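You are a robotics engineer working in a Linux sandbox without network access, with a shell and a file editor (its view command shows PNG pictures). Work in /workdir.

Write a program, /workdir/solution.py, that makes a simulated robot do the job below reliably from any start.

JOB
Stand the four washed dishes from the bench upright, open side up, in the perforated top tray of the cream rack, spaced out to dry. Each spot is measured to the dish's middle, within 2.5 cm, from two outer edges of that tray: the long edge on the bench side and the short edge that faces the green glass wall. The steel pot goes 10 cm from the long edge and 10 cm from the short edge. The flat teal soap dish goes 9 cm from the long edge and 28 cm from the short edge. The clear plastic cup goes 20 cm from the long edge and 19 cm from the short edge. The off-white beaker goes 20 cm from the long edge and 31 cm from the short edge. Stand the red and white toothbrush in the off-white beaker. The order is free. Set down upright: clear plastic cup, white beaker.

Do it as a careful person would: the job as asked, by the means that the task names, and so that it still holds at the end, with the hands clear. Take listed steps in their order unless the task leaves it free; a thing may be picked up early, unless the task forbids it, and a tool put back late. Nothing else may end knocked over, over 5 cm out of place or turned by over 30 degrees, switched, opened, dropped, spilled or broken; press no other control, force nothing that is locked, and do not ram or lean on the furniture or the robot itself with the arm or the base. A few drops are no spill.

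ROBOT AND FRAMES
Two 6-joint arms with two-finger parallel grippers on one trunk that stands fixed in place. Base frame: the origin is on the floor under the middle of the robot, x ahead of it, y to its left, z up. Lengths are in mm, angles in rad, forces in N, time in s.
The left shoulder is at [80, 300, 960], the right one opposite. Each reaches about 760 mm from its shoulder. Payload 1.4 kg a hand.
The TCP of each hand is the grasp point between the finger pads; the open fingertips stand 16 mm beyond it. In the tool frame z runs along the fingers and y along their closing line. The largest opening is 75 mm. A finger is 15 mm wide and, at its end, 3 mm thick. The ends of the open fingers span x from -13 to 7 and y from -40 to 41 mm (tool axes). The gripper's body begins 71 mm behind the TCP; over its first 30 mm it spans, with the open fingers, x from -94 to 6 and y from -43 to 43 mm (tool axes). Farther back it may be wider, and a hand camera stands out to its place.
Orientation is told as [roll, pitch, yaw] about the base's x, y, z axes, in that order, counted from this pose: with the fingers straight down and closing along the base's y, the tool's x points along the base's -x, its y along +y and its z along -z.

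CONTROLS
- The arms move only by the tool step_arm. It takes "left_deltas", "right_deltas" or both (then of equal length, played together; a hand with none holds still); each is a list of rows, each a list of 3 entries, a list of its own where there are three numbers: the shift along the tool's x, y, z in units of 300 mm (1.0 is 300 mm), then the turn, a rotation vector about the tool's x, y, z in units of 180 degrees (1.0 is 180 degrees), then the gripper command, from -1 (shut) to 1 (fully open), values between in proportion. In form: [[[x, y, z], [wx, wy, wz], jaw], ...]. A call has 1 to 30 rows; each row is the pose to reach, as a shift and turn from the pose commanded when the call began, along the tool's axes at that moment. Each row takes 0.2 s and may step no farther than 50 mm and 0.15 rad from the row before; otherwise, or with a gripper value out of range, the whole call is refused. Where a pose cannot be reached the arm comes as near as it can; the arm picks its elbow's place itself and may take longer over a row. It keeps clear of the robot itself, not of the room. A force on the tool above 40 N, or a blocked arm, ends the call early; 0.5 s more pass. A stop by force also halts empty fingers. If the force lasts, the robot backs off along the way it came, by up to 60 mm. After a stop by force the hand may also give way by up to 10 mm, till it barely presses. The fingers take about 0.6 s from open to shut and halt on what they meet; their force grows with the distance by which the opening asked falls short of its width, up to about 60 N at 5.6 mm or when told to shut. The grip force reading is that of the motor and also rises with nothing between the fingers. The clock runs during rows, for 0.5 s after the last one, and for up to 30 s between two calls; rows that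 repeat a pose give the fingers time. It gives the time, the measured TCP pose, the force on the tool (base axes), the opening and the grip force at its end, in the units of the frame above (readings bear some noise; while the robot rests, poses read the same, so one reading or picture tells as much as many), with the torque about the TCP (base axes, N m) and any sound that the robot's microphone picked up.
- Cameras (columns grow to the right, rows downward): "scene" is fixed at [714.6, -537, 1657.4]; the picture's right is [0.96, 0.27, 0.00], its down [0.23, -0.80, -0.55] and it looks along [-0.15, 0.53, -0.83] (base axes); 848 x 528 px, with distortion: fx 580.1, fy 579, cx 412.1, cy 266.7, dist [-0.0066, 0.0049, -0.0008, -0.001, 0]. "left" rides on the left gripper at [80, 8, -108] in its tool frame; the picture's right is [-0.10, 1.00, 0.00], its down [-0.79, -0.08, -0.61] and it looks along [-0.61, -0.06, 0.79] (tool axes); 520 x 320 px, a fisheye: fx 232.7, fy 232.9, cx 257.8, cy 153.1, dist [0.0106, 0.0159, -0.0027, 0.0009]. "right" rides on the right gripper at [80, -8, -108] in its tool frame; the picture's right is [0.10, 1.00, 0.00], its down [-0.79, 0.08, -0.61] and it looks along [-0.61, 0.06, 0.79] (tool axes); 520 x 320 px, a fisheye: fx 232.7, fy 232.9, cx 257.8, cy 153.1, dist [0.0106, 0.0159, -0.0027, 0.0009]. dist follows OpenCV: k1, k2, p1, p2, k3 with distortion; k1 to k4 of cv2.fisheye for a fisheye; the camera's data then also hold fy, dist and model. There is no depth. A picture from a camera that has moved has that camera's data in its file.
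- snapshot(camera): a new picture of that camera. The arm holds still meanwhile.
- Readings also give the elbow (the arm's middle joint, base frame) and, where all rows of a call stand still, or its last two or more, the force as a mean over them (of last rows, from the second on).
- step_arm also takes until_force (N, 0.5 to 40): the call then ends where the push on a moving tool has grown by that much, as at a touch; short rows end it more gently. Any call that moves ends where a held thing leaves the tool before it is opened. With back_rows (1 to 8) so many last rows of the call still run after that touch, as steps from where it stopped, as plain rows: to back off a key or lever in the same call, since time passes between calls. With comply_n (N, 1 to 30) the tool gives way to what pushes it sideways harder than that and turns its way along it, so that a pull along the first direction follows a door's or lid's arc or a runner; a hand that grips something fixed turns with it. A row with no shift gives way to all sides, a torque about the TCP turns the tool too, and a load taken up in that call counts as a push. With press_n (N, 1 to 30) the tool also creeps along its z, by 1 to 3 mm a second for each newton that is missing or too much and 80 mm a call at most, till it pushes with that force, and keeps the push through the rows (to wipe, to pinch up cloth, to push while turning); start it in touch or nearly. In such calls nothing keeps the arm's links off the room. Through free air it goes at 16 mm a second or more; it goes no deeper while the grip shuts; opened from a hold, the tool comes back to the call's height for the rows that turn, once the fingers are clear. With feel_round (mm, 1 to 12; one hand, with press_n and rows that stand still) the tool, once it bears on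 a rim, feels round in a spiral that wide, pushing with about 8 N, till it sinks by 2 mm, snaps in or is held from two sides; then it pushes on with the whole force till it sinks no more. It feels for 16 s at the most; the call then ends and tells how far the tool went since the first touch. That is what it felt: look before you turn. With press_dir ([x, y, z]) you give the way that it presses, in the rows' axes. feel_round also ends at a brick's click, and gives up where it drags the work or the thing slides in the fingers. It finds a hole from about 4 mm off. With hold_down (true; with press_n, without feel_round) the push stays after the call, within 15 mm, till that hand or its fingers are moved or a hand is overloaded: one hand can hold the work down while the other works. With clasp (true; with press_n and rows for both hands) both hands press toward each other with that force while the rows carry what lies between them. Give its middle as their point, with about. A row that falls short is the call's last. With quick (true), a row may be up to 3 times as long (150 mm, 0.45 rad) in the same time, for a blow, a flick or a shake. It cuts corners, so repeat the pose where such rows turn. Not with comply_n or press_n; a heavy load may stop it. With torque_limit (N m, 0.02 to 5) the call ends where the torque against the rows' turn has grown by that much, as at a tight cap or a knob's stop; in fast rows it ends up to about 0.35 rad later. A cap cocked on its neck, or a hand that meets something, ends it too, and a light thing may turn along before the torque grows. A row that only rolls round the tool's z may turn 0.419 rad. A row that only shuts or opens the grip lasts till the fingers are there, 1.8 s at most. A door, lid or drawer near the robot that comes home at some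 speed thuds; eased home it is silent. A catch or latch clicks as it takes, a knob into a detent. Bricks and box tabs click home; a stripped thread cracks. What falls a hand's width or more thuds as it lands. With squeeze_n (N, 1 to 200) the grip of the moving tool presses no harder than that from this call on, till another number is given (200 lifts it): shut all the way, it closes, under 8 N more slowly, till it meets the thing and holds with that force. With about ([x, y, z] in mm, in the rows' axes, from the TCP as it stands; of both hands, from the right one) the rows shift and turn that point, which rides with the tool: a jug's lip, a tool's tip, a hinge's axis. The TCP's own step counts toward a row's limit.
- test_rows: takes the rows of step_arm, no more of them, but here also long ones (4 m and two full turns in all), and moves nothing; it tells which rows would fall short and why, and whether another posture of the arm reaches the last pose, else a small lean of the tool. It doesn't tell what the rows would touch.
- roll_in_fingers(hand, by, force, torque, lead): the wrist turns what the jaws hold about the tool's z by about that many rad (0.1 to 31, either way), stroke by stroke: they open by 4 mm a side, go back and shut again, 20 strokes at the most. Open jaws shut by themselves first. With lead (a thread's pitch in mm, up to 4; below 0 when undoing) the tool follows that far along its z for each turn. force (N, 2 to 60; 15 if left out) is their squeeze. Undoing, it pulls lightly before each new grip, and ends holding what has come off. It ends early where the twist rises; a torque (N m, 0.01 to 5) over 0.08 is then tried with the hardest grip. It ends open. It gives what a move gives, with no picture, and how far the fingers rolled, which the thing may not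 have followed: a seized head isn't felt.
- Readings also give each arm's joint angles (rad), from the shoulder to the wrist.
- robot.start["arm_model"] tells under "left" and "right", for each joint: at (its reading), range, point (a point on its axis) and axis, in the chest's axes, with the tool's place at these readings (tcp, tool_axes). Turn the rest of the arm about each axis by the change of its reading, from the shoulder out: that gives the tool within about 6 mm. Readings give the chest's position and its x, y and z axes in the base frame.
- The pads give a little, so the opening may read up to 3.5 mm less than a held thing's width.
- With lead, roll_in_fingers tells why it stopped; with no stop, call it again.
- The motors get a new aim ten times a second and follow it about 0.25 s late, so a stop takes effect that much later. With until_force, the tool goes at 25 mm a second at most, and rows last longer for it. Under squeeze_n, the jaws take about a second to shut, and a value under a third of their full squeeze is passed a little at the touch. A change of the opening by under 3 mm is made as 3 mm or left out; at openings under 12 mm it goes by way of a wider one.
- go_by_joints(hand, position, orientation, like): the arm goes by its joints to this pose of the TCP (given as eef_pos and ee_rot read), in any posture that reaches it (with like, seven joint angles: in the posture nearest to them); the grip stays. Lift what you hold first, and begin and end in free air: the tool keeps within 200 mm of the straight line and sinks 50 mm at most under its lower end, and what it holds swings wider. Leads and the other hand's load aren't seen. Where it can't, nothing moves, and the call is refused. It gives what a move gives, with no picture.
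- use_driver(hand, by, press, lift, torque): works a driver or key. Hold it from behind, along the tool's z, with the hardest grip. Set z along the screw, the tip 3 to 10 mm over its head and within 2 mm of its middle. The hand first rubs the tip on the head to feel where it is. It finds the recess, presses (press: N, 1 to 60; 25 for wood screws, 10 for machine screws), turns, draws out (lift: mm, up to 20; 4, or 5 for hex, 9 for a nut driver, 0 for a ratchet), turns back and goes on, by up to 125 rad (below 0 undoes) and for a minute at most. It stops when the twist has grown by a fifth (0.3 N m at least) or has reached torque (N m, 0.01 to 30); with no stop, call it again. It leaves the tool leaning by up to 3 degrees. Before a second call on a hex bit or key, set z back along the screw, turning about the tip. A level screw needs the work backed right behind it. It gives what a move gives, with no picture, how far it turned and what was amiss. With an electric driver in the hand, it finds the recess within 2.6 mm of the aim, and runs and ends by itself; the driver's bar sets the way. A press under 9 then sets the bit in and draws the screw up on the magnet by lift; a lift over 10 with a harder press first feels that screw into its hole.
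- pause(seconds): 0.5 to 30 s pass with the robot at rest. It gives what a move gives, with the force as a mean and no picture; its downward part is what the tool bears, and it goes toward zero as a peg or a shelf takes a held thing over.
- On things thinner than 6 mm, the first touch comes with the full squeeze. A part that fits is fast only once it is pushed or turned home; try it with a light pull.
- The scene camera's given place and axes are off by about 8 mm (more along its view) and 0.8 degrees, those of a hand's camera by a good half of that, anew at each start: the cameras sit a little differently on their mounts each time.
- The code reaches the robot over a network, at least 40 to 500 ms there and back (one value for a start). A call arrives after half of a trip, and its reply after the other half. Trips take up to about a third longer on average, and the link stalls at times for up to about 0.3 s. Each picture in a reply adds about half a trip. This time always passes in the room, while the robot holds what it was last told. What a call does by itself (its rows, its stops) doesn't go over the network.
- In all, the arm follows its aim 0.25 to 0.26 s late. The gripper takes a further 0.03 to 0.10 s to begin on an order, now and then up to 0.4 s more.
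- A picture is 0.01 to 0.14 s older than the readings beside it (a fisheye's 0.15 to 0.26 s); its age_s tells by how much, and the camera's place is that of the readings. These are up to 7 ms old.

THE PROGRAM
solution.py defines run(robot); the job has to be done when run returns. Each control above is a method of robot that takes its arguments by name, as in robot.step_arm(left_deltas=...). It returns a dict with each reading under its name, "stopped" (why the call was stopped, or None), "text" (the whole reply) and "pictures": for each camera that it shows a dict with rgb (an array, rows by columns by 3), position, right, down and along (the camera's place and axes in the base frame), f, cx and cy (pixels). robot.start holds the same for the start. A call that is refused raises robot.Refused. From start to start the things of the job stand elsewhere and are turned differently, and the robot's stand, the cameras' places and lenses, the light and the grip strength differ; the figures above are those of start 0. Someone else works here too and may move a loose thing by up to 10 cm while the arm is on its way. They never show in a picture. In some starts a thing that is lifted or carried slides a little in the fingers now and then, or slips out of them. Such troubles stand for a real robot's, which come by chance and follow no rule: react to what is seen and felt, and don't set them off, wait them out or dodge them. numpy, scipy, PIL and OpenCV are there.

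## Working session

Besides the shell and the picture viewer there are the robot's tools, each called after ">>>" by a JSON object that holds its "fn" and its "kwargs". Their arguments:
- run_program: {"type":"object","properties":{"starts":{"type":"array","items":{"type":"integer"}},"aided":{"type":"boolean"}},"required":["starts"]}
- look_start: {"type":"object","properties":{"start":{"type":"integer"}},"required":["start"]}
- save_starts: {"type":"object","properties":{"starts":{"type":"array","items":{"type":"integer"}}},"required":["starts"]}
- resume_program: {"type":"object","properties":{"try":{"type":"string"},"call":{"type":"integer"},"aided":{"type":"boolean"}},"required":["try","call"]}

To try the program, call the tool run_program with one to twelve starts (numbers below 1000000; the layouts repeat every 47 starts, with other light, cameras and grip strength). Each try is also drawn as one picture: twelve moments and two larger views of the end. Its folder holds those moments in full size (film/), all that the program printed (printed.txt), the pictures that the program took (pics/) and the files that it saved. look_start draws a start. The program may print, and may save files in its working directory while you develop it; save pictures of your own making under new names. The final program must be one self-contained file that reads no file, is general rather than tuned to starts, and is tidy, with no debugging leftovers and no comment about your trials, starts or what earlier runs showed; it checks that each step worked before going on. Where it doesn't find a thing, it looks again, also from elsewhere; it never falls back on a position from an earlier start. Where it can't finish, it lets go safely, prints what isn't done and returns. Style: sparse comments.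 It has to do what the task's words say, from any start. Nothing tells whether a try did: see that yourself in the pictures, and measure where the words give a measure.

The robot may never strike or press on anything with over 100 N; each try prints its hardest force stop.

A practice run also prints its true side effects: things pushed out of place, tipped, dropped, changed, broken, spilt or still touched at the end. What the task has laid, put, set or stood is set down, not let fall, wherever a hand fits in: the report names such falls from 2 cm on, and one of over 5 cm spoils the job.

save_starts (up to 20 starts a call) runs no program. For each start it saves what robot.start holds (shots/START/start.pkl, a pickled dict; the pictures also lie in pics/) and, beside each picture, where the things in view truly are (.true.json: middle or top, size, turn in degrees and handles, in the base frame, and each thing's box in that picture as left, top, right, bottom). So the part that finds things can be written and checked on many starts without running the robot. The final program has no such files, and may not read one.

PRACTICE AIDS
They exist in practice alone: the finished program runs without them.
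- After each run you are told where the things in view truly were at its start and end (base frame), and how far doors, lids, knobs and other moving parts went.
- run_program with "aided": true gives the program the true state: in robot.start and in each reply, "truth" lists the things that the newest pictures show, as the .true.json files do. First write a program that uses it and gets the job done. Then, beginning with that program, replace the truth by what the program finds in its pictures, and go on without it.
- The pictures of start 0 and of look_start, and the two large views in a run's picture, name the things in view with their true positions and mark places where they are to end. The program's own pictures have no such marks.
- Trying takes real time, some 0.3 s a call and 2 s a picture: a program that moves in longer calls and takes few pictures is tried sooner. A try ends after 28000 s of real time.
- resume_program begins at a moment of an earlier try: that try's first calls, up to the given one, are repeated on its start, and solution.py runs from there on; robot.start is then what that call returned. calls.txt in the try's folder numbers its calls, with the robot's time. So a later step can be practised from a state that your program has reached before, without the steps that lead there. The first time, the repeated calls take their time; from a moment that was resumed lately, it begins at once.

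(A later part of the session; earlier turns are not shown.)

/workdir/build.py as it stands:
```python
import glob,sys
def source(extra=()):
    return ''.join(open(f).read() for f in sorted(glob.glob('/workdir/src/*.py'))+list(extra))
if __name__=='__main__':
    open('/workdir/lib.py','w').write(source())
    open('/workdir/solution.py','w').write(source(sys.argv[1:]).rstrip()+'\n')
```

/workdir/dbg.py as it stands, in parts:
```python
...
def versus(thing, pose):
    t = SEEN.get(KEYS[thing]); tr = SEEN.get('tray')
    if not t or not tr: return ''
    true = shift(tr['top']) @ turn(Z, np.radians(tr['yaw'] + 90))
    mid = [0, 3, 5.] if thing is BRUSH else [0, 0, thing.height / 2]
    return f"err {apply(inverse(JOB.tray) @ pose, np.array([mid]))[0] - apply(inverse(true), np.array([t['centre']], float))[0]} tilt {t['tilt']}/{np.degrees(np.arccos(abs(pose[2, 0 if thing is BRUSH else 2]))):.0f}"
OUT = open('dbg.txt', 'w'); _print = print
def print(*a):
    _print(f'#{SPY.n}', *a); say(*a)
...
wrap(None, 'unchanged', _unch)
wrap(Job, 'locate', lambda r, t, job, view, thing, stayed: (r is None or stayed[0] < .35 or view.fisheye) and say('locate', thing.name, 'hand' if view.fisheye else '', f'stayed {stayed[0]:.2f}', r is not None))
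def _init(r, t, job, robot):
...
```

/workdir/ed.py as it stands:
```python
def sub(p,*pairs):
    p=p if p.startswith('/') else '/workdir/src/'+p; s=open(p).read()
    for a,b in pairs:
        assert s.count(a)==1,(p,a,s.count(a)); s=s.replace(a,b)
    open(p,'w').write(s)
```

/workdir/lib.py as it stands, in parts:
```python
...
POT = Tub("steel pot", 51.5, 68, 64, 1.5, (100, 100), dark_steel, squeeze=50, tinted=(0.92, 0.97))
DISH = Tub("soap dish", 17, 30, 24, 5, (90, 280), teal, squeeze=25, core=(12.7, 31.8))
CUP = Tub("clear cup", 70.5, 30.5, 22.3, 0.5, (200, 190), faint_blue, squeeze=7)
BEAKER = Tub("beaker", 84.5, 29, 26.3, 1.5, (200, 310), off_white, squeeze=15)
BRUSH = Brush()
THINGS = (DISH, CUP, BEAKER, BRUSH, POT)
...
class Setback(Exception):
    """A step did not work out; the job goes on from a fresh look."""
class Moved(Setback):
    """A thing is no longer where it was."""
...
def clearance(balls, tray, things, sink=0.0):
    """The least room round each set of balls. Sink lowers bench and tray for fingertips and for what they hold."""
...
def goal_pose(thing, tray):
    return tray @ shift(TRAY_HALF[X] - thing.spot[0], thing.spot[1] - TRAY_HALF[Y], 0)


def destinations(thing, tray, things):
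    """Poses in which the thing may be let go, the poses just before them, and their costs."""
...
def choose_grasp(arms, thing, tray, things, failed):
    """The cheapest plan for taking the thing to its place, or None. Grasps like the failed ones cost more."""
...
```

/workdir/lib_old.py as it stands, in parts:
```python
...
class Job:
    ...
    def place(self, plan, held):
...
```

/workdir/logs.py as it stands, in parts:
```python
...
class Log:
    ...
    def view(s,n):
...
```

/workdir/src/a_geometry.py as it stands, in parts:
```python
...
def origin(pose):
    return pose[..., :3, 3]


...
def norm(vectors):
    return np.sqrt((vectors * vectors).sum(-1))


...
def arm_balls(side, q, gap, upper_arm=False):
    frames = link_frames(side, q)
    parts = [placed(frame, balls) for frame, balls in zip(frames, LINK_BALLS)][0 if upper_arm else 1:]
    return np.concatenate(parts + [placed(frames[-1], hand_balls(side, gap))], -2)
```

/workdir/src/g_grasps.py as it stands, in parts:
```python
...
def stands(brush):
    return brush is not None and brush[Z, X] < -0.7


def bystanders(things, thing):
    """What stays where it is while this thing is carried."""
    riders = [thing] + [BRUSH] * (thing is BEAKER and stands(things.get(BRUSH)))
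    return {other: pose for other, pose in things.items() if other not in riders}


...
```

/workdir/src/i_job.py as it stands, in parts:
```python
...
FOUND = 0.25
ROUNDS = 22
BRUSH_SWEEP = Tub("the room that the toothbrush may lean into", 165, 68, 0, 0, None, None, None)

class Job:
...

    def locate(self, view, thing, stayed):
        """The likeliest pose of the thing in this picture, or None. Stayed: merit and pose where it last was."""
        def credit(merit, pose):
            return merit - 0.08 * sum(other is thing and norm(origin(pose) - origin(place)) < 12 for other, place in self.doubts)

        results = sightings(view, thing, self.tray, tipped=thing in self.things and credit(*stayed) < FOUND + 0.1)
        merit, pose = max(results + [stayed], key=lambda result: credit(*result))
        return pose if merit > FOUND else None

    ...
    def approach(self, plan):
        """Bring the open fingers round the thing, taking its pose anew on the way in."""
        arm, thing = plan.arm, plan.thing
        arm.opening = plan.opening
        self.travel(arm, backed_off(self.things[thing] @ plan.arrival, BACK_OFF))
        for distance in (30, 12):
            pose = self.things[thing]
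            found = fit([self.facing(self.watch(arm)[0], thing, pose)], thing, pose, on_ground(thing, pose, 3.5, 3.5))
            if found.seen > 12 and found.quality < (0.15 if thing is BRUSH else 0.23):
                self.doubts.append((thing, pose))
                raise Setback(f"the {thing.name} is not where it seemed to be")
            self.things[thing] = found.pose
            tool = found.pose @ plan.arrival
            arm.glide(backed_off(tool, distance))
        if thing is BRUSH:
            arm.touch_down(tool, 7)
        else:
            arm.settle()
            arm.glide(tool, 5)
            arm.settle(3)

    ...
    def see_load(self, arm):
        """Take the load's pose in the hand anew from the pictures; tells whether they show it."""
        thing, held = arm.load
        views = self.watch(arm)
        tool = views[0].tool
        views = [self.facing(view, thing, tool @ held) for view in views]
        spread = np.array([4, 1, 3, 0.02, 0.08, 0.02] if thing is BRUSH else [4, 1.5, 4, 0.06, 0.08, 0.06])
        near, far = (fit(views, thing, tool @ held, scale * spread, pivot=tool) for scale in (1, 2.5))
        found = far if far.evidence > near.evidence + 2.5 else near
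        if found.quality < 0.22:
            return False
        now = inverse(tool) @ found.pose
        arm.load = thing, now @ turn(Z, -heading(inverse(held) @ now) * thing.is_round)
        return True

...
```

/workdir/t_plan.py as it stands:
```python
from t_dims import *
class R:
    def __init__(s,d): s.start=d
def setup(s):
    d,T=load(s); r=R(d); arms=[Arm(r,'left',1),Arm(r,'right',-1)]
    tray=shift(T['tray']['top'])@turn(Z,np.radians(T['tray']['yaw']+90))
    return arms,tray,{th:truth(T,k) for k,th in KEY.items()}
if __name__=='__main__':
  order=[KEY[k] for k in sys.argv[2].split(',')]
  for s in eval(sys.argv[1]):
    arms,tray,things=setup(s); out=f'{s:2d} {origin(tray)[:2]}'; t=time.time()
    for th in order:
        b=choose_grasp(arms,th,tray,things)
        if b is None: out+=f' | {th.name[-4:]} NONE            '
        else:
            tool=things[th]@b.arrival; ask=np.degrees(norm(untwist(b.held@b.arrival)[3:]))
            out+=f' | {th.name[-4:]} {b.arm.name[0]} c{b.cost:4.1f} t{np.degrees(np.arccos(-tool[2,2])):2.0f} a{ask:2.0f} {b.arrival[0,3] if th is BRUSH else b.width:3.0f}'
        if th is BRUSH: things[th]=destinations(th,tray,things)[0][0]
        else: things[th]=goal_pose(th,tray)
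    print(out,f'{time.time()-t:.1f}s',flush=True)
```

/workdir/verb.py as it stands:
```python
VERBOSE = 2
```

```bash
cd /workdir && python3 - <<'E'
from ed import sub
sub('g_grasps.py',("    riders = [thing] + [BRUSH] * (thing is BEAKER and stands(things.get(BRUSH)))\n","    riders = (BEAKER, BRUSH) if thing is BEAKER and stands(things.get(BRUSH)) else (thing,)\n"))
sub('/workdir/dbg.py',("np.arccos(abs(pose[2, 0 if thing is BRUSH else 2]))","np.arccos(min(1, abs(pose[2, 0 if thing is BRUSH else 2])))"))
E
python3 build.py verb.py dbg.py; for s in 60 105; do grep -v "  send\|SURVEY\|CAL" runs/012_start$s/dbg.txt | cut -c1-170 | head -34; echo; done; grep -h "unchanged\|locate" runs/012_*/dbg.txt | grep -v "stayed 0.00 True" | cut -c1-100
```

```text
#36 locate soap dish  stayed 0.00 True
#36 locate beaker  stayed 0.00 True
#36 locate steel pot  stayed 0.00 True
#36 locate toothbrush  stayed 0.00 True
#36 locate clear cup  stayed 0.00 True
#36 PLAN soap dish ('left', 'cost 5.1 tilt 40 askew 20', [-46.0, -5.0, 21.0])
#40 fit 1 soap dish q 0.55 seen 23 ev 10.0 moved [ 1.4  3.5  2.7  0.   0.  -0.9] err [0.2 2.6 3.2] tilt 0/0
#43 unchanged -0.03 [394.0, 261.0, -9.0]
#43 the soap dish has been moved
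#44 grip 31 gap 30.7 F 0.1 miss [ 1.7 -3.7  2.3]
#48 locate soap dish  stayed 0.02 True
#48 PLAN soap dish ('left', 'cost 12.5 tilt 60 askew 30', [-47.0, 11.0, 19.0])
#52 fit 1 soap dish q 0.59 seen 29 ev 13.8 moved [0.3 5.1 1.8 0.  0.  0.1] err [-1.4  2.9  2.3] tilt 0/0
#55 fit 1 soap dish q 0.60 seen 31 ev 14.9 moved [ 2.1  0.9  0.3  0.   0.  -0.2] err [0.7 3.8 2.6] tilt 0/0
#62 grip 0 gap 1.9 F 24.7 miss [ 1.1 -2.6  0.8]
#65 fit 2 soap dish q 0.45 seen 51 ev 16.0 moved [ 0.5 -0.8  1.7 -0.6 -3.9 -0.4] err [3.8 3.2 4.6] tilt 34/33
#65 fit 2 soap dish q 0.46 seen 50 ev 16.3 moved [-0.3  2.7  4.1  1.5 -0.8  0.3] err [2.3 6.4 6.5] tilt 34/29
#69 fit 2 soap dish q 0.57 seen 54 ev 23.7 moved [ 3.1  3.1 -2.7  4.  -2.8  2.6] err [-0.2  0.9  1.2] tilt 5/5
#69 fit 2 soap dish q 0.55 seen 54 ev 22.3 moved [ 4.6  4.1 -3.   3.4 -1.9  2. ] err [1.4 2.  0.9] tilt 5/4
#75 down [ 3.3 -1.8  0.1]
#76 grip 31 gap 30.7 F 0.1 miss [ 0.7 -0.4  0.5]
#80 unchanged 0.69 [-0.0, 0.0, 0.0]
#80 PLAN clear cup ('right', 'cost 0.4 tilt 35 askew 0', [-2.0, 0.0, 52.0])
#84 fit 1 clear cup q 0.45 seen 28 ev 9.0 moved [-0.5 -1.   0.2  0.   0.   0. ] err [ 0.1 -0.1  0.4] tilt 0/0
#87 fit 1 clear cup q 0.45 seen 28 ev 8.9 moved [ 1.  -2.8  0.2  0.   0.   0. ] err [ 1.  -2.9  0.7] tilt 0/0
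#90 grip 0 gap 59.6 F 7.7 miss [ 2.2 -0.   0. ]
#93 fit 2 clear cup q 0.43 seen 28 ev 8.5 moved [ 2.4 -0.8  0.4  0.  -1.2  1.7] err [ 6.2 -0.9  2.8] tilt 0/1
#93 fit 2 clear cup q 0.45 seen 28 ev 9.1 moved [-1.3 -0.2  2.3 -0.6  3.9  3. ] err [5.6 0.1 4.6] tilt 0/4
#97 fit 2 clear cup q 0.47 seen 29 ev 9.8 moved [ 2.2 -1.3 -0.6 -1.1  0.   2.7] err [-1.1 -0.7  0.6] tilt 1/1
#97 fit 2 clear cup q 0.46 seen 28 ev 9.4 moved [ 2.4 -1.3 -0.5 -0.9  0.   5.4] err [-1.  -0.8  0.7] tilt 1/1
#102 down [-0.2  1.7  1.1]
#103 grip 75.0 gap 75.1 F 0.1 miss [-1.3  1.2  0.2]
#107 Traceback (most recent call last):
  File "solution.py", line 1460, in run

#36 locate soap dish  stayed 0.00 True
#36 locate beaker  stayed 0.00 True
#36 locate steel pot  stayed 0.00 True
#36 locate toothbrush  stayed 0.00 True
#36 locate clear cup  stayed 0.00 True
#36 PLAN soap dish ('left', 'cost 5.1 tilt 39 askew 20', [-45.0, -6.0, 20.0])
#40 fit 1 soap dish q 0.59 seen 30 ev 14.1 moved [-0.1  2.1  4.9  0.   0.  -2.2] err [0.2 3.2 5.4] tilt 0/0
#43 fit 1 soap dish q 0.62 seen 29 ev 14.5 moved [-3.4  7.2 -3.   0.   0.   1.5] err [-3.1 10.4  2.4] tilt 0/0
#48 grip 0 gap 2.0 F 28.6 miss [0.3 1.8 0.2]
#51 fit 2 soap dish q 0.52 seen 39 ev 15.3 moved [ 3.4 -5.8 -0.6 -1.8 -3.3 -2. ] err [0.1 6.1 2.2] tilt 24/22
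#51 fit 2 soap dish q 0.56 seen 41 ev 17.6 moved [  4.9 -10.9  -3.2   0.6  -6.7  -0.6] err [ 1.9  0.7 -0. ] tilt 24/25
#55 fit 2 soap dish q 0.58 seen 34 ev 15.5 moved [ 1.1 -0.3 -1.9  0.3 -1.4  0.5] err [ 1.2  1.7 -1.2] tilt 4/2
#55 fit 2 soap dish q 0.58 seen 35 ev 15.8 moved [ 1.4 -0.5 -2.5  0.3 -2.6  0.4] err [ 1.4  1.6 -1.8] tilt 4/3
#60 down [ 2.2 -1.2  0.7]
#61 grip 31 gap 31.6 F 0.0 miss [ 0.1  0.4 -2.2]
#65 PLAN clear cup ('right', 'cost 2.4 tilt 45 askew 0', [-3.0, -0.0, 51.0])
#69 fit 1 clear cup q 0.17 seen 29 ev 0.5 moved [ 1.   1.1 -0.6  0.   0.   0. ] err [-93.2   5.6  -0.4] tilt 0/0
#69 the clear cup is not where it seemed to be
#70 grip 75.0 gap 74.9 F 0.1 miss [-0.1 -0.2 -0.8]
#74 locate clear cup  stayed 0.01 True
#74 PLAN clear cup ('right', 'cost 14.8 tilt 70 askew 0', [-7.0, -3.0, 60.0])
#78 fit 1 clear cup q 0.38 seen 30 ev 7.4 moved [-2.1  2.9  0.2  0.   0.   0. ] err [-2.5  1.6  0.4] tilt 0/0
#81 fit 1 clear cup q 0.39 seen 30 ev 7.7 moved [4.8 2.7 1.4 0.  0.  0. ] err [2.3 4.3 1.8] tilt 0/0
#86 grip 0 gap 58.5 F 7.7 miss [ 1.2  0.9 -2.1]
#89 fit 2 clear cup q 0.44 seen 23 ev 7.4 moved [ 6.1  1.9  8.2  0.1 -2.3  0.4] err [3.6 1.7 5. ] tilt 1/1
#89 fit 2 clear cup q 0.45 seen 23 ev 7.5 moved [ 6.4  2.1  8.3 -0.2 -2.5  1.6] err [3.8 2.1 5. ] tilt 1/1
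#93 fit 2 clear cup q 0.32 seen 23 ev 4.2 moved [ 1.5 -1.5  0.5 -0.7  0.5 -1.1] err [-2.3  0.6  2.8] tilt 2/1
#93 fit 2 clear cup q 0.29 seen 37 ev 5.4 moved [ 6.7  2.2  3.8 -1.2  2.2  1.8] err [2.2 6.5 6.1] tilt 2/3
#101 down [5.7 3.8 3. ]
#102 grip 75.0 gap 74.9 F 0.0 miss [ 1.1 -0.  -1.6]
#106 Traceback (most recent call last):
  File "solution.py", line 1460, in run
    _run(SPY)
    ~~~~^^^^^

#74 locate clear cup  stayed 0.01 True
#72 unchanged 0.68 [288.0, -210.0, 6.0]
#86 unchanged 0.7 [288.0, -210.0, 6.0]
#79 unchanged 0.67 [288.0, -210.0, 6.0]
#70 unchanged 0.68 [258.0, -61.0, 15.0]
#73 unchanged 0.65 [257.0, -64.0, 15.0]
#36 locate toothbrush  stayed 0.00 False
#69 locate toothbrush  stayed 0.21 False
#71 locate toothbrush hand stayed 0.51 True
#99 locate toothbrush  stayed 0.22 False
#101 locate toothbrush hand stayed 0.61 True
#43 unchanged -0.03 [394.0, 261.0, -9.0]
#48 locate soap dish  stayed 0.02 True
#80 unchanged 0.69 [-0.0, 0.0, 0.0]
```

```bash
cd /workdir && for s in 6 17 24 190 11 52 36 148; do echo $s; grep "fit 2" runs/012_start$s/dbg.txt | sed 's/fit 2 //; s/soap //; s/clear //' | cut -c1-150; done
```

```text
6
#51 dish q 0.54 seen 48 ev 19.4 moved [-0.  -1.1  4.2  1.1 -5.3 -0. ] err [-0.4 -2.1  2.1] tilt 6/5
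#51 dish q 0.55 seen 48 ev 20.0 moved [-0.2 -1.1  3.8  0.8 -6.2  0.1] err [-0.6 -2.   1.6] tilt 6/6
#55 dish q 0.56 seen 47 ev 20.2 moved [ 1.4  0.6 -4.2  0.2 -0.2  0.3] err [-1.9 -2.1  0.3] tilt 1/0
#55 dish q 0.56 seen 47 ev 20.2 moved [ 1.5  0.7 -4.4  0.1 -0.4  0.5] err [-1.7 -2.1  0.1] tilt 1/1
#79 cup q 0.40 seen 30 ev 8.1 moved [ 0.7 -1.3  0.7 -0.2 -1.7  4.3] err [-0.6 -0.1 -0.3] tilt 1/1
#79 cup q 0.40 seen 29 ev 7.8 moved [ 0.1 -1.5  0.5  0.9 -0.6 -3.2] err [-0.4 -0.9 -0.4] tilt 1/1
#83 cup q 0.37 seen 31 ev 7.2 moved [ 2.7  1.5  3.1  0.   0.  -0.5] err [-0.6  2.4  2.5] tilt 1/0
#83 cup q 0.37 seen 31 ev 7.3 moved [ 3.   1.4  3.1  0.1  0.1 -1.2] err [-0.3  2.1  2.6] tilt 1/0
17
#50 dish q 0.57 seen 50 ev 21.6 moved [ 3.2 -1.2 -1.7 -0.8 -5.2  0.8] err [ 0.5  3.2 -1. ] tilt 24/24
#50 dish q 0.54 seen 51 ev 20.9 moved [ 3.5  0.3 -5.7  4.4 -6.8 -0.4] err [ 2.   3.9 -4.8] tilt 24/26
#54 dish q 0.57 seen 51 ev 22.1 moved [ 0.6  0.5 -2.1  2.  -1.2 -0. ] err [ 0.6  1.1 -1.1] tilt 1/2
#54 dish q 0.57 seen 51 ev 22.2 moved [ 0.6  0.5 -2.2  2.  -1.5 -0.2] err [ 0.5  1.1 -1.2] tilt 1/2
#79 cup q 0.44 seen 34 ev 10.3 moved [ 0.5 -1.6  7.9  0.2 -0.6 -2.4] err [-0.3 -0.  -1.1] tilt 1/0
#79 cup q 0.44 seen 36 ev 11.2 moved [ 0.5 -1.6  7.9  0.2 -0.8  7.5] err [-0.4 -0.  -1. ] tilt 1/0
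#83 cup q 0.41 seen 38 ev 10.4 moved [-1.  -2.1 -0.  -0.2 -0.3 -2.8] err [-1.6  2.1  1.6] tilt 1/1
#83 cup q 0.41 seen 39 ev 10.8 moved [-1.3 -2.5 -0.1  0.1 -0.  -5.6] err [-1.8  1.4  1.5] tilt 1/0
24
#49 dish q 0.54 seen 48 ev 19.6 moved [ 3.1  0.7  0.3  0.8 -3.7 -0.9] err [-0.7  0.5  2.2] tilt 16/14
#49 dish q 0.54 seen 48 ev 19.6 moved [ 3.2  0.7  0.2  0.7 -3.9 -0.8] err [-0.7  0.6  2.2] tilt 16/14
#53 dish q 0.59 seen 46 ev 21.3 moved [ 0.5  0.5 -2.3  0.3 -3.1  0.8] err [-1.2 -2.5 -1.7] tilt 3/4
#53 dish q 0.60 seen 46 ev 21.5 moved [ 0.7  0.5 -2.6  0.1 -3.9  0.9] err [-1.1 -2.5 -2. ] tilt 3/4
#78 cup q 0.48 seen 44 ev 15.4 moved [-2.2 -0.9 -0.5 -0.5 -0.7  2. ] err [ 0.  -2.5 -2.5] tilt 1/1
#78 cup q 0.49 seen 44 ev 15.8 moved [-2.2 -1.1 -0.6 -0.7 -1.   3.8] err [-0.2 -2.5 -2.5] tilt 1/1
#82 cup q 0.39 seen 42 ev 10.7 moved [ 2.   3.   2.9  5.6 -3.  -0.1] err [0.2 2.5 2.6] tilt 0/6
#82 cup q 0.40 seen 42 ev 10.8 moved [ 1.9  2.9  2.9  5.7 -3.2  0.2] err [0.1 2.3 2.7] tilt 0/6
190
#51 dish q 0.54 seen 25 ev 10.5 moved [-4.   3.3  5.6  6.7 -3.1  1.2] err [-2.1  1.6 -0. ] tilt 6/7
#51 dish q 0.54 seen 25 ev 10.6 moved [-5.1  2.3  5.9  6.6 -2.9  1.1] err [-3.2  0.5  0.2] tilt 6/7
#55 dish q 0.63 seen 25 ev 12.9 moved [-1.1 -0.8  0.2  0.1  1.1 -1.2] err [-1.2  1.6  0.4] tilt 2/1
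#55 dish q 0.64 seen 25 ev 13.4 moved [-3.  -2.4  1.1 -0.3  1.7 -3. ] err [-2.9  0.   1.2] tilt 2/1
#79 cup q 0.44 seen 30 ev 9.3 moved [-2.9  2.7 -1.2 -1.1  0.1  0.9] err [-0.8  0.6 -0.6] tilt 1/1
#79 cup q 0.44 seen 30 ev 9.3 moved [-2.9  2.9 -1.2 -1.1 -0.   1. ] err [-0.9  0.7 -0.6] tilt 1/1
#83 cup q 0.46 seen 31 ev 10.2 moved [ 3.1  0.3  3.1  0.1 -2.9 -3.1] err [-0.2 -1.4  2. ] tilt 3/3
#83 cup q 0.46 seen 31 ev 10.2 moved [ 3.1  0.4  3.1  0.1 -3.  -3.7] err [-0.2 -1.3  2. ] tilt 3/3
11
#53 dish q 0.53 seen 46 ev 18.2 moved [ 0.3 -3.6 -5.   3.8 -0.  -1.1] err [-0.2  3.6 -5.3] tilt 23/18
#53 dish q 0.57 seen 47 ev 20.4 moved [  6.8  -3.8  -3.6   3.5 -10.4   3. ] err [ 4.1  3.5 -2.6] tilt 23/28
#57 dish q 0.54 seen 47 ev 19.3 moved [ 4.5  0.6  3.3 -0.6 -6.4  3.2] err [-1.7 -0.6  0.3] tilt 6/6
#57 dish q 0.55 seen 47 ev 19.4 moved [ 4.9  0.7  2.8 -0.2 -7.2  3.7] err [-1.4 -0.5 -0.1] tilt 6/7
#86 cup q 0.39 seen 19 ev 5.1 moved [ 0.8 -0.3  6.   0.6 -1.1 -2.1] err [ 2.1 -3.7  1.1] tilt 0/1
#86 cup q 0.41 seen 19 ev 5.4 moved [ 0.7 -0.2  6.   0.4 -1.1 10.3] err [ 2.1 -3.5  1.1] tilt 0/1
#90 cup q 0.33 seen 31 ev 6.0 moved [ 2.6  1.   3.2 -0.2 -0.2 -1.7] err [-1.   0.3  1.5] tilt 1/0
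#90 cup q 0.33 seen 31 ev 6.0 moved [ 2.6  1.   3.3 -0.3 -0.2 -1.8] err [-0.9  0.3  1.5] tilt 1/0
52
#55 dish q 0.48 seen 46 ev 15.8 moved [ 2.2 -4.5  5.4 -1.4 -4.8 -0.7] err [-1.  3. -1.] tilt 5/4
#55 dish q 0.51 seen 48 ev 18.2 moved [  2.6 -10.3   3.2  -3.1  -5.8   2.2] err [-0.8 -2.5 -3.2] tilt 5/5
#59 dish q 0.53 seen 48 ev 19.0 moved [ 0.4 -0.4 -0.3 -0.6 -0.1 -0. ] err [-1.6  0.2  0.3] tilt 2/1
#59 dish q 0.53 seen 48 ev 19.0 moved [ 0.4 -0.3 -0.3 -0.6 -0.1 -0. ] err [-1.6  0.2  0.2] tilt 2/1
#85 cup q 0.43 seen 30 ev 9.1 moved [-0.3 -2.4  0.2 -0.7  0.4  0.8] err [ 0.   0.1 -2.8] tilt 0/1
#85 cup q 0.45 seen 30 ev 9.5 moved [ 0.1 -3.5  0.2 -1.4  0.3  1.9] err [ 0.3 -0.7 -2.8] tilt 0/1
#89 cup q 0.41 seen 27 ev 7.7 moved [-1.   0.2 -0.4  0.4 -1.3 -0.5] err [0.3 0.7 0.1] tilt 1/2
#89 cup q 0.41 seen 27 ev 7.6 moved [-1.1  0.1 -0.4  0.4 -1.3 -0.8] err [0.3 0.6 0.1] tilt 1/2
36
#49 dish q 0.50 seen 36 ev 13.5 moved [ 2.1  0.9  2.6 -0.1 -6.1 -0.9] err [0.2 3.2 3.7] tilt 5/6
#49 dish q 0.51 seen 38 ev 14.5 moved [ 7.  -3.5 -1.4 -1.9 -7.3 -4.1] err [ 4.9 -1.  -0.3] tilt 5/8
#53 dish q 0.55 seen 41 ev 17.1 moved [ 4.6 -3.1 -3.5 -0.9 -1.8  1. ] err [ 1.2 -0.2 -2.1] tilt 1/3
#53 dish q 0.56 seen 40 ev 17.4 moved [ 4.8 -3.7 -3.8 -1.6 -1.  -0.6] err [ 1.5 -0.7 -2.4] tilt 1/3
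#78 cup q 0.46 seen 21 ev 7.2 moved [ 1.6 -1.7  2.9 -0.5 -0.8  0.9] err [ 6.7 -3.7  2.7] tilt 0/1
#78 cup q 0.46 seen 21 ev 7.2 moved [ 1.6 -1.8  2.9 -0.5 -0.7  0.9] err [ 6.7 -3.8  2.7] tilt 0/1
#82 cup q 0.42 seen 25 ev 7.2 moved [ 1.8 -1.1 -0.5  0.3 -1.   0.1] err [-0.1 -0.2 -4.6] tilt 3/1
#82 cup q 0.42 seen 24 ev 7.1 moved [ 2.1 -0.9 -0.6  0.5 -1.   0.8] err [ 0.2 -0.  -4.7] tilt 3/1
148
#50 dish q 0.53 seen 34 ev 13.7 moved [-0.5 -5.7  7.1 -0.8 -6.1 -2.4] err [ 3.5 -3.5  4.6] tilt 5/6
#50 dish q 0.53 seen 34 ev 13.8 moved [-0.6 -5.6  7.1 -0.8 -6.4 -2.3] err [ 3.3 -3.4  4.6] tilt 5/6
#54 dish q 0.55 seen 35 ev 14.8 moved [ 3.4 -3.6 -2.4 -1.4 -0.2 -0.2] err [-0.  -1.8 -0.7] tilt 1/1
#54 dish q 0.55 seen 36 ev 15.2 moved [ 4.5 -4.7 -3.2 -2.  -0.2 -0.6] err [ 1.1 -2.9 -1.5] tilt 1/2
#80 cup q 0.43 seen 18 ev 5.6 moved [-6.1 -2.1  6.1 -2.5  3.1  1.5] err [-6.1 -0.1  2.4] tilt 1/4
#80 cup q 0.46 seen 19 ev 6.5 moved [-4.8 -2.7  6.3 -4.6 -0.5 -4.7] err [-6.8  0.6  2.6] tilt 1/5
#84 cup q 0.44 seen 20 ev 6.4 moved [ 6.3  1.6 -0.6  0.2 -2.4  1.2] err [ 2.7  6.4 -0. ] tilt 4/2
#84 cup q 0.46 seen 19 ev 6.5 moved [ 6.5  1.7 -0.7 -0.2 -2.3 -4.6] err [ 2.8  6.8 -0.1] tilt 4/2
```

```bash
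cd /workdir && python3 - <<'E'
from ed import sub
sub('i_job.py',
("ROUNDS = 22\n","CLEAR_FIT = {DISH: 0.46, CUP: 0.31, BEAKER: 0.33, BRUSH: 0.15, POT: 0.33}\nROUNDS = 22\n"),
('''    def locate(self, view, thing, stayed):''','''    def doubted(self, thing, pose):
        """How often the hand's camera has failed to find the thing at this place."""
        return sum(other is thing and norm(origin(pose) - origin(place)) < 12 for other, place in self.doubts)

    def locate(self, view, thing, stayed):'''),
("            return merit - 0.08 * sum(other is thing and norm(origin(pose) - origin(place)) < 12 for other, place in self.doubts)\n","            return merit - 0.07 * self.doubted(thing, pose)\n"),
('''found.quality < (0.15 if thing is BRUSH else 0.23):
                self.doubts.append((thing, pose))
                raise Setback(''','''found.quality < CLEAR_FIT[thing] * 0.75 ** self.doubted(thing, pose):
                self.doubts.append((thing, pose))
                raise Moved('''),
("near.evidence + 2.5","near.evidence + 2"))
sub('/workdir/dbg.py',("(r is None or stayed[0] < .35 or view.fisheye)","(r is None or 0 < stayed[0] < .35 or view.fisheye)"))
E
python3 build.py verb.py dbg.py; timeout 300 python3 - <<'E'
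import sys; sys.argv=['x']
from t_plan import *
arms,tray,things=setup(6)
for th in THINGS:
    b=choose_grasp(arms,th,tray,things,[]); b2=choose_grasp(arms,th,tray,things,[b])
    print(th.name,b and round(b.cost,1),b2 and round(b2.cost,1))
    things[th]=destinations(th,tray,things)[0][0] if th is BRUSH else goal_pose(th,tray)
print(stands(things[BRUSH]), choose_grasp(arms,BEAKER,tray,things,[]).cost, clearance(arm_balls(1,arms[0].aim,75),tray,{BRUSH_SWEEP:things[BEAKER]}))
E
```

```text
soap dish 1.6 1.6
clear cup 3.2 4.0
beaker 3.0 7.0
toothbrush 3.8 6.8
steel pot 2.6 2.7
True 0.2929047519909816 60.0
```

>>> {"fn": "run_program", "kwargs": {"starts": [6,17,24,60,105,190,52,148], "aided": true}}

```text
start 6: the program ran to its end; ended at 330 s after 196 calls; force stops 0; side effects: none; picture: runs/013_start6/film.png
truly, at the start (base frame, mm): steel pot middle [728.0, -260.0, 826.0], turned -90.0 degrees; top rack tray top [440.0, -50.0, 820.0], turned -90.0 degrees; soap dish middle [653.0, 245.0, 808.0], turned -90.0 degrees; clear dosing cup middle [697.0, -110.0, 835.0], turned -90.0 degrees; white beaker middle [718.0, 38.0, 843.0], turned 62.0 degrees; old toothbrush middle [715.0, -47.0, 805.0], turned -90.0 degrees
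truly, at the end (base frame, mm): steel pot middle [477.0, -138.0, 846.0], turned -48.0 degrees; top rack tray top [440.0, -50.0, 820.0], turned -90.0 degrees; soap dish middle [487.0, 37.0, 828.0], turned -131.0 degrees; clear dosing cup middle [375.0, -51.0, 855.0], turned -114.0 degrees; white beaker middle [378.0, 67.0, 863.0], turned 27.0 degrees; old toothbrush middle [355.0, 63.0, 903.0], turned 70.0 degrees; frosted sliding door middle [111.0, -777.0, 1021.0], slid to 650.0 (shut 0.0, open 650.0)
truly, parts that move: frosted sliding door slides from 0 (shut) to 650 (open) mm: 650 at the start, 650 to 650 on the way, 650 at the end; green bench drawer slides from 0 (shut) to 330 (open) mm: 0 at the start, 0 to 0 on the way, 0 at the end; yellow bench drawer slides from 0 (shut) to 330 (open) mm: 0 at the start, 0 to 0 on the way, 0 at the end
#196 Everything is in place.
#196 time 445 cpu 56

start 17: the program ran to its end; ended at 376 s after 199 calls; force stops 0; side effects: none; picture: runs/013_start17/film.png
truly, at the start (base frame, mm): steel pot middle [728.0, -210.0, 826.0], turned -90.0 degrees; top rack tray top [440.0, 0.0, 820.0], turned -90.0 degrees; soap dish middle [754.0, 308.0, 808.0], turned -90.0 degrees; clear dosing cup middle [697.0, -60.0, 835.0], turned -90.0 degrees; white beaker middle [759.0, 120.0, 843.0], turned -127.0 degrees; old toothbrush middle [715.0, 3.0, 805.0], turned -90.0 degrees
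truly, at the end (base frame, mm): steel pot middle [474.0, -91.0, 846.0], turned -46.0 degrees; top rack tray top [440.0, 0.0, 820.0], turned -90.0 degrees; soap dish middle [485.0, 88.0, 828.0], turned -89.0 degrees; clear dosing cup middle [378.0, 1.0, 855.0], turned -104.0 degrees; white beaker middle [382.0, 120.0, 863.0], turned -171.0 degrees; old toothbrush middle [363.0, 104.0, 902.0], turned 75.0 degrees; frosted sliding door middle [111.0, -727.0, 1021.0], slid to 650.0 (shut 0.0, open 650.0)
truly, parts that move: frosted sliding door slides from 0 (shut) to 650 (open) mm: 650 at the start, 650 to 650 on the way, 650 at the end; green bench drawer slides from 0 (shut) to 330 (open) mm: 0 at the start, 0 to 0 on the way, 0 at the end; yellow bench drawer slides from 0 (shut) to 330 (open) mm: 0 at the start, 0 to 0 on the way, 0 at the end
#100 the beaker is not where it seemed to be
#199 Everything is in place.
#199 time 492 cpu 56

start 24: the program ran to its end; ended at 399 s after 233 calls; force stops 0; side effects: none; picture: runs/013_start24/film.png
truly, at the start (base frame, mm): steel pot middle [728.0, -210.0, 826.0], turned -90.0 degrees; top rack tray top [440.0, 0.0, 820.0], turned -90.0 degrees; soap dish middle [707.0, 261.0, 808.0], turned -90.0 degrees; clear dosing cup middle [697.0, -60.0, 835.0], turned -90.0 degrees; white beaker middle [810.0, 128.0, 843.0], turned -41.0 degrees; old toothbrush middle [715.0, 3.0, 805.0], turned -90.0 degrees
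truly, at the end (base frame, mm): steel pot middle [473.0, -92.0, 846.0], turned -65.0 degrees; top rack tray top [440.0, 0.0, 820.0], turned -90.0 degrees; soap dish middle [487.0, 89.0, 828.0], turned -130.0 degrees; clear dosing cup middle [376.0, -2.0, 855.0], turned -53.0 degrees; white beaker middle [383.0, 122.0, 863.0], turned -89.0 degrees; old toothbrush middle [372.0, 108.0, 905.0], turned -151.0 degrees; frosted sliding door middle [111.0, -727.0, 1021.0], slid to 650.0 (shut 0.0, open 650.0)
truly, parts that move: frosted sliding door slides from 0 (shut) to 650 (open) mm: 650 at the start, 650 to 650 on the way, 650 at the end; green bench drawer slides from 0 (shut) to 330 (open) mm: 0 at the start, 0 to 0 on the way, 0 at the end; yellow bench drawer slides from 0 (shut) to 330 (open) mm: 0 at the start, 0 to 0 on the way, 0 at the end
#100 the beaker is not where it seemed to be
#136 the beaker is not where it seemed to be
#233 Everything is in place.
#233 time 539 cpu 73

start 60: the program ran to its end; ended at 350 s after 181 calls; force stops 0; side effects: none; picture: runs/013_start60/film.png
truly, at the start (base frame, mm): steel pot middle [678.0, -260.0, 826.0], turned -90.0 degrees; top rack tray top [390.0, -50.0, 820.0], turned -90.0 degrees; soap dish middle [784.0, 208.0, 808.0], turned -90.0 degrees; clear dosing cup middle [647.0, -110.0, 835.0], turned -90.0 degrees; white beaker middle [679.0, 45.0, 843.0], turned 147.0 degrees; old toothbrush middle [665.0, -47.0, 805.0], turned -90.0 degrees; yellow bench drawer middle [754.0, -347.0, 669.0], slid to 0.0 (shut 0.0, open 330.0); green bench drawer middle [754.0, 200.0, 669.0], slid to 0.0 (shut 0.0, open 330.0)
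truly, at the end (base frame, mm): steel pot middle [427.0, -135.0, 846.0], turned -32.0 degrees; top rack tray top [390.0, -50.0, 820.0], turned -90.0 degrees; soap dish middle [438.0, 36.0, 828.0], turned -88.0 degrees; clear dosing cup middle [323.0, -45.0, 855.0], turned -90.0 degrees; white beaker middle [332.0, 71.0, 863.0], turned 63.0 degrees; old toothbrush middle [344.0, 50.0, 903.0], turned 80.0 degrees
truly, parts that move: yellow bench drawer slides from 0 (shut) to 330 (open) mm: 0 at the start, 0 to 0 on the way, 0 at the end; green bench drawer slides from 0 (shut) to 330 (open) mm: 0 at the start, 0 to 0 on the way, 0 at the end
#181 Everything is in place.
#181 time 464 cpu 58

start 105: the program ran to its end; ended at 293 s after 190 calls; force stops 0; side effects: none; picture: runs/013_start105/film.png
truly, at the start (base frame, mm): steel pot middle [728.0, -260.0, 826.0], turned -90.0 degrees; top rack tray top [440.0, -50.0, 820.0], turned -90.0 degrees; soap dish middle [773.0, 286.0, 808.0], turned -90.0 degrees; clear dosing cup middle [697.0, -110.0, 835.0], turned -90.0 degrees; white beaker middle [627.0, 85.0, 843.0], turned 12.0 degrees; old toothbrush middle [715.0, -47.0, 805.0], turned -90.0 degrees
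truly, at the end (base frame, mm): steel pot middle [478.0, -140.0, 846.0], turned -54.0 degrees; top rack tray top [440.0, -50.0, 820.0], turned -90.0 degrees; soap dish middle [486.0, 33.0, 828.0], turned -89.0 degrees; clear dosing cup middle [374.0, -49.0, 855.0], turned -92.0 degrees; white beaker middle [378.0, 71.0, 863.0], turned 15.0 degrees; old toothbrush middle [386.0, 49.0, 910.0], turned -161.0 degrees
truly, parts that move: green bench drawer slides from 0 (shut) to 330 (open) mm: 0 at the start, 0 to 0 on the way, 0 at the end; yellow bench drawer slides from 0 (shut) to 330 (open) mm: 0 at the start, 0 to 0 on the way, 0 at the end
#190 Everything is in place.
#190 time 418 cpu 53

start 190: the program ran to its end; ended at 347 s after 191 calls; force stops 0; side effects: none; picture: runs/013_start190/film.png
truly, at the start (base frame, mm): steel pot middle [678.0, -160.0, 826.0], turned -90.0 degrees; top rack tray top [390.0, 50.0, 820.0], turned -90.0 degrees; soap dish middle [632.0, 163.0, 808.0], turned -90.0 degrees; clear dosing cup middle [647.0, -10.0, 835.0], turned -90.0 degrees; white beaker middle [747.0, 166.0, 843.0], turned 177.0 degrees; old toothbrush middle [665.0, 53.0, 805.0], turned -90.0 degrees; green bench drawer middle [754.0, 300.0, 669.0], slid to 0.0 (shut 0.0, open 330.0); yellow bench drawer middle [754.0, -247.0, 669.0], slid to 0.0 (shut 0.0, open 330.0)
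truly, at the end (base frame, mm): steel pot middle [427.0, -47.0, 846.0], turned -61.0 degrees; top rack tray top [390.0, 50.0, 820.0], turned -90.0 degrees; soap dish middle [437.0, 138.0, 828.0], turned -89.0 degrees; clear dosing cup middle [327.0, 45.0, 855.0], turned -120.0 degrees; white beaker middle [329.0, 159.0, 863.0], turned 117.0 degrees; old toothbrush middle [336.0, 139.0, 904.0], turned 17.0 degrees
truly, parts that move: green bench drawer slides from 0 (shut) to 330 (open) mm: 0 at the start, 0 to 0 on the way, 0 at the end; yellow bench drawer slides from 0 (shut) to 330 (open) mm: 0 at the start, 0 to 0 on the way, 0 at the end; frosted sliding door slides from 0 (shut) to 650 (open) mm: 650 at the start, 650 to 650 on the way, 650 at the end
#191 Everything is in place.
#191 time 454 cpu 55

start 52: the program ran to its end; ended at 358 s after 202 calls; force stops 0; side effects: none; picture: runs/013_start52/film.png
truly, at the start (base frame, mm): steel pot middle [678.0, -260.0, 826.0], turned -90.0 degrees; top rack tray top [390.0, -50.0, 820.0], turned -90.0 degrees; soap dish middle [652.0, 245.0, 808.0], turned -90.0 degrees; clear dosing cup middle [647.0, -110.0, 835.0], turned -90.0 degrees; white beaker middle [704.0, 38.0, 843.0], turned 80.0 degrees; old toothbrush middle [665.0, -47.0, 805.0], turned -90.0 degrees; yellow bench drawer middle [754.0, -347.0, 669.0], slid to 0.0 (shut 0.0, open 330.0); green bench drawer middle [754.0, 200.0, 669.0], slid to 0.0 (shut 0.0, open 330.0)
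truly, at the end (base frame, mm): steel pot middle [422.0, -141.0, 846.0], turned -121.0 degrees; top rack tray top [390.0, -50.0, 820.0], turned -90.0 degrees; soap dish middle [435.0, 39.0, 828.0], turned -89.0 degrees; clear dosing cup middle [324.0, -50.0, 855.0], turned -60.0 degrees; white beaker middle [326.0, 68.0, 863.0], turned 1.0 degrees; old toothbrush middle [366.0, 1.0, 829.0], turned -159.0 degrees
truly, parts that move: yellow bench drawer slides from 0 (shut) to 330 (open) mm: 0 at the start, 0 to 0 on the way, 0 at the end; green bench drawer slides from 0 (shut) to 330 (open) mm: 0 at the start, 0 to 0 on the way, 0 at the end
#202 Not in place: toothbrush
#202 time 479 cpu 57

start 148: the program ran to its end; ended at 614 s after 281 calls; force stops 0; side effects: brush cup tipped; picture: runs/013_start148/film.png
truly, at the start (base frame, mm): steel pot middle [678.0, -260.0, 826.0], turned -90.0 degrees; top rack tray top [390.0, -50.0, 820.0], turned -90.0 degrees; soap dish middle [708.0, 211.0, 808.0], turned -90.0 degrees; clear dosing cup middle [647.0, -110.0, 835.0], turned -90.0 degrees; white beaker middle [703.0, 34.0, 843.0], turned 105.0 degrees; old toothbrush middle [665.0, -47.0, 805.0], turned -90.0 degrees; yellow bench drawer middle [754.0, -347.0, 669.0], slid to 0.0 (shut 0.0, open 330.0); green bench drawer middle [754.0, 200.0, 669.0], slid to 0.0 (shut 0.0, open 330.0)
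truly, at the end (base frame, mm): steel pot middle [425.0, -143.0, 846.0], turned -46.0 degrees; top rack tray top [390.0, -50.0, 820.0], turned -90.0 degrees; soap dish middle [435.0, 42.0, 828.0], turned -91.0 degrees; clear dosing cup middle [322.0, -55.0, 855.0], turned -80.0 degrees; white beaker middle [331.0, 74.0, 863.0], turned 109.0 degrees; old toothbrush middle [665.0, -47.0, 805.0], turned -90.0 degrees
truly, parts that move: yellow bench drawer slides from 0 (shut) to 330 (open) mm: 0 at the start, 0 to 0 on the way, 0 at the end; green bench drawer slides from 0 (shut) to 330 (open) mm: 0 at the start, 0 to 0 on the way, 0 at the end
#71 the clear cup is not where it seemed to be
#120 the soap dish has been moved
#185 the beaker is not where it seemed to be
#200 the beaker is not where it seemed to be
#248 the beaker is not where it seemed to be
#281 Not in place: beaker, toothbrush
#281 time 810 cpu 145
```

```bash
cd /workdir; grep -v "SURVEY\|CAL" runs/013_start52/dbg.txt | sed -n '/PLAN toothbrush/,/PLAN steel/p' | cut -c1-170 | head -60; echo; grep -v "CAL" runs/013_start148/dbg.txt | sed -n '/PLAN beaker/,$p' | cut -c1-190 | head -48
```

```text
#136 PLAN toothbrush ('right', 'cost 1.0 tilt 40 askew 0', [-40.0, 0.0, 17.0])
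#137    send 12 miss [-2.2 -2.3 -3. ] F [-11.6, -2.9, -3.6] gap 34.5
#138    send 6 miss [-1.2  2.2 -2.4] F [-12.3, -7.2, -1.1] gap 34.5
#140 fit 1 toothbrush q 0.43 seen 12 ev 4.0 moved [1.3 3.  0.9 0.  0.  0.2] err [1.5 1.5 0.9] tilt 90/90
#141    send 3 miss [0.1 1.6 0.1] F [-10.5, -4.4, -0.5] gap 34.5
#143 fit 1 toothbrush q 0.45 seen 9 ev 3.3 moved [ 0.3 -3.2 -1.3  0.   0.   0.5] err [ 1.7 -1.7 -0.3] tilt 90/90
#144    send 2 miss [-0.3  1.3 -0.2] F [-8.4, -3.5, 0.1] gap 34.5
#145    send 2 miss [ 0.1 -0.2  1.6] F [-8.7, -4.2, 0.1] gap 34.5
#146    send 3 miss [ 0.2 -0.5  1.4] F [5.3, 3.7, 1.2] gap 34.5
#147    send 1 miss [-0.2 -1.   0.6] F [-5.1, -1.1, 1.7] gap 34.5
#148    send 1 miss [-0.3 -1.1  3.9] F [1.1, 0.9, 3.2] gap 34.5
#149    send 1 miss [-0.  -0.1  0.3] F [0.4, 1.6, 2.5] gap 34.5
#149 down [-0.3 -1.1 -2.8]
#150    send 1 miss [1.4 0.1 0.2] F [-6.4, -3.9, 0.5] gap 6.2
#150 grip 0 gap 6.2 F 27.5 miss [1.4 0.1 0.2]
#151    send 11 miss [ 1.1 -0.7 -0.5] F [1.2, 0.2, -2.8] gap 6.2
#153 fit 2 toothbrush q 0.53 seen 17 ev 7.3 moved [-0.2 -0.9  2.9 -0.1  0.6 -1.3] err [-0.2 -0.4  0.4] tilt 89/89
#153 fit 2 toothbrush q 0.54 seen 17 ev 7.4 moved [-0.3 -1.2  2.8 -0.1  0.7 -1.6] err [-0.3 -0.7  0.3] tilt 89/89
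#154    send 28 miss [ 0.7 -2.4 -0.6] F [1.5, 1.4, -0.7] gap 6.2
#155    send 12 miss [-1.9  0.3  1.1] F [1.1, 3.4, 0.3] gap 6.2
#157 fit 2 toothbrush q 0.52 seen 16 ev 6.7 moved [ 3.3  0.1 -2.4  0.   1.2  0. ] err [-0.9  2.4 -0.8] tilt 6/7
#157 fit 2 toothbrush q 0.53 seen 16 ev 6.8 moved [ 3.5  0.2 -2.5  0.3  1.2  0.1] err [-0.8  2.3 -1. ] tilt 6/7
#158    send 1 miss [-0.2 -1.7  2.9] F [-0.8, -4.5, -3.8] gap 6.2
#159    send 1 miss [-0.7 -0.8  3.8] F [-0.5, -4.2, -1.2] gap 6.2
#160    send 1 miss [-1.1 -0.3  3.4] F [-1.8, -3.7, -0.6] gap 6.2
#161    send 1 miss [-0.2  0.7  3.7] F [-0.6, 1.3, 0.5] gap 6.2
#162    send 7 miss [-0.9  1.3 -2.4] F [-1.4, -1.0, 0.9] gap 6.2
#163    send 5 miss [ 1.4  0.3 -0.4] F [-0.7, 1.0, 3.3] gap 6.2
#164    send 2 miss [ 1.1  0.4 -1.6] F [-0.6, -0.4, 1.8] gap 6.2
#165    send 1 miss [1.8 0.9 1.6] F [-0.4, 1.3, 3.5] gap 6.2
#166    send 1 miss [1.3 1.4 4.7] F [-0.5, 0.2, 4.5] gap 6.2
#167    send 1 miss [ 1.3 -0.3  0.2] F [-1.4, -4.3, 2.2] gap 6.2
#167 down [ 2.6  1.1 -2.1]
#168    send 4 miss [ 1.5  0.6 -4.1] F [-0.1, -1.1, 0.2] gap 34.2
#168 grip 34 gap 34.2 F 0.0 miss [ 1.5  0.6 -4.1]
#169    send 3 miss [ 0.6  0.5 -4.6] F [0.5, -0.1, -1.7] gap 34.2
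#170    send 3 miss [-0.1 -0.5 -1.2] F [0.6, -0.4, -2.8] gap 34.2
#171    send 28 miss [-0.4  1.2  1.7] F [-0.4, 2.5, -0.8] gap 34.2
#172 PLAN toothbrush None
#172 PLAN steel pot ('right', 'cost 2.9 tilt 30 askew 0', [-41.0, 52.0, 41.0])
#202 PLAN toothbrush None
#202 Not in place: toothbrush
#202 time 479 cpu 57

#103 PLAN beaker ('left', 'cost 0.9 tilt 55 askew 0', [-3.0, 2.0, 65.0])
#104    send 12 miss [ 1.2 -0.4  1.1] F [-11.2, 2.7, -3.0] gap 74.9
#105    send 6 miss [-0.6  1.2  2.3] F [-2.8, 1.2, 0.5] gap 74.9
#107 fit 1 beaker q 0.47 seen 29 ev 10.1 moved [-3.2 -1.9  3.4  0.   0.   0. ] err [-3.4 -1.5  2.6] tilt 0/0
#108    send 3 miss [ 1.1 -0.9  0.8] F [-8.9, 4.0, -0.5] gap 74.9
#110 fit 1 beaker q 0.39 seen 29 ev 7.5 moved [ 0.1 -0.7 -0.8  0.   0.   0. ] err [-3.3 -2.2  1.8] tilt 0/0
#111    send 2 miss [-0.6  0.4 -1. ] F [-7.9, 4.1, -0.3] gap 74.9
#112    send 3 miss [-1.5 -1.8  1.1] F [-10.4, 4.2, -0.4] gap 74.9
#113    send 1 miss [-1.4 -1.7  0.7] F [-0.9, 1.3, 1.4] gap 60.2
#113 grip 0 gap 60.2 F 15.9 miss [-1.4 -1.7  0.7]
#114    send 10 miss [-3.5  2.2 -8.2] F [-0.9, -0.6, -2.7] gap 60.2
#116 fit 2 beaker q 0.45 seen 28 ev 8.9 moved [ 4.8 -1.6  0.6 -0.6 -1.8 -2.5] err [-1.1 -2.   5.3] tilt 2/1
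#116 fit 2 beaker q 0.45 seen 29 ev 9.3 moved [ 4.4 -1.6  0.4 -1.  -0.7  5.2] err [-0.7 -1.9  5.1] tilt 2/2
#117    send 17 miss [0.8 0.  0.7] F [7.2, -1.9, 0.2] gap 60.2
#118    send 9 miss [  9.8 -11.1  19.7] F [3.5, -0.9, 4.9] gap 60.2
#120 unchanged -0.04 [49.0, 89.0, 8.0]
#120 the soap dish has been moved
#121    send 3 miss [ 8.1 -9.7 17.6] F [-0.5, -0.4, 8.0] gap 60.2
#123    send 3 miss [-10.5  10.9 -33.2] F [8.9, -2.7, -0.8] gap 60.2
#124    send 5 miss [-5.2 -1.3 -8.1] F [-12.6, 4.3, -2.1] gap 60.2
#125    send 2 miss [ 0.4 -0.8 -1.2] F [9.2, -3.8, 1.9] gap 60.2
#126    send 3 miss [-0.6  0.1 -3.9] F [6.3, -1.8, 1.1] gap 60.2
#127    send 1 miss [-0.4  0.6 -6.6] F [-1.8, 1.5, 0.1] gap 60.2
#128    send 2 miss [-0.9  1.6 -6.2] F [12.7, -4.6, 0.4] gap 60.2
#129    send 2 miss [-1.5 -0.8 -5.4] F [4.5, -1.4, -1.5] gap 60.2
#130    send 3 miss [-1.1 -0.2 -5.4] F [9.0, -2.9, 0.0] gap 60.2
#131    send 2 miss [-1.4 -0.5 -4.8] F [1.0, -0.8, -0.2] gap 60.2
#132    send 2 miss [-0.  -1.3 -1.3] F [-6.8, 2.9, -0.2] gap 60.2
#133    send 2 miss [ 0.4 -1.7 -0.3] F [-7.7, 3.2, 0.3] gap 60.2
#134    send 2 miss [ 1.7 -1.9  1.3] F [-9.5, 2.7, -0.1] gap 60.2
#135    send 1 miss [-0.2 -0.6 -0.3] F [-8.0, 3.5, 1.1] gap 59.8
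#135 down [  1.5  -2.6 -13. ]
#136    send 4 miss [ 0.5 -1.  -2. ] F [-7.7, 2.6, 0.3] gap 74.9
#136 grip 75.0 gap 74.9 F 0.1 miss [ 0.5 -1.  -2. ]
#137    send 5 miss [ 0.9 -0.9 -3.2] F [8.5, -3.1, -1.0] gap 74.9
#138    send 5 miss [-1.7  0.5  4.2] F [8.8, -2.0, 1.0] gap 74.9
#139    send 18 miss [-1.5 -6.3 -6.3] F [5.2, 1.3, 2.6] gap 74.9
#140 locate beaker  stayed 0.03 False
#141    send 13 miss [-1.4  2.1  4.8] F [-13.0, 1.6, -4.2] gap 74.9
#142 locate beaker hand stayed 0.06 False
#143    send 13 miss [-0.1 -2.6 -1.7] F [4.4, 1.6, 3.5] gap 74.9
#144    send 13 miss [ 0.3 -0.8  1.2] F [-3.2, -2.7, -1.9] gap 74.9
#145 locate beaker hand stayed 0.14 True
#146    send 13 miss [ 0.4  1.2 -2. ] F [-0.4, 1.8, -3.3] gap 74.9
#146 SURVEY [('dish', [37.0, 106.0, 0.0], 'err [0.1 1.3 0.5] tilt 0/0'), ('beaker', [262.0, 91.0, -20.0], 'err [-17.2  -5.7  13.2] tilt 87/0'), ('pot', [285.0, -210.0, -20.0], 'err [-2.7 -0.
#146 PLAN soap dish ('right', 'cost 1.6 tilt 22 askew 0', [-42.0, -7.0, 23.0])
#147    send 15 miss [1.9 1.  2.7] F [-7.9, -3.4, -3.2] gap 31.7
#148    send 6 miss [1.7 0.2 0.6] F [-3.6, -3.5, -0.4] gap 31.7
```

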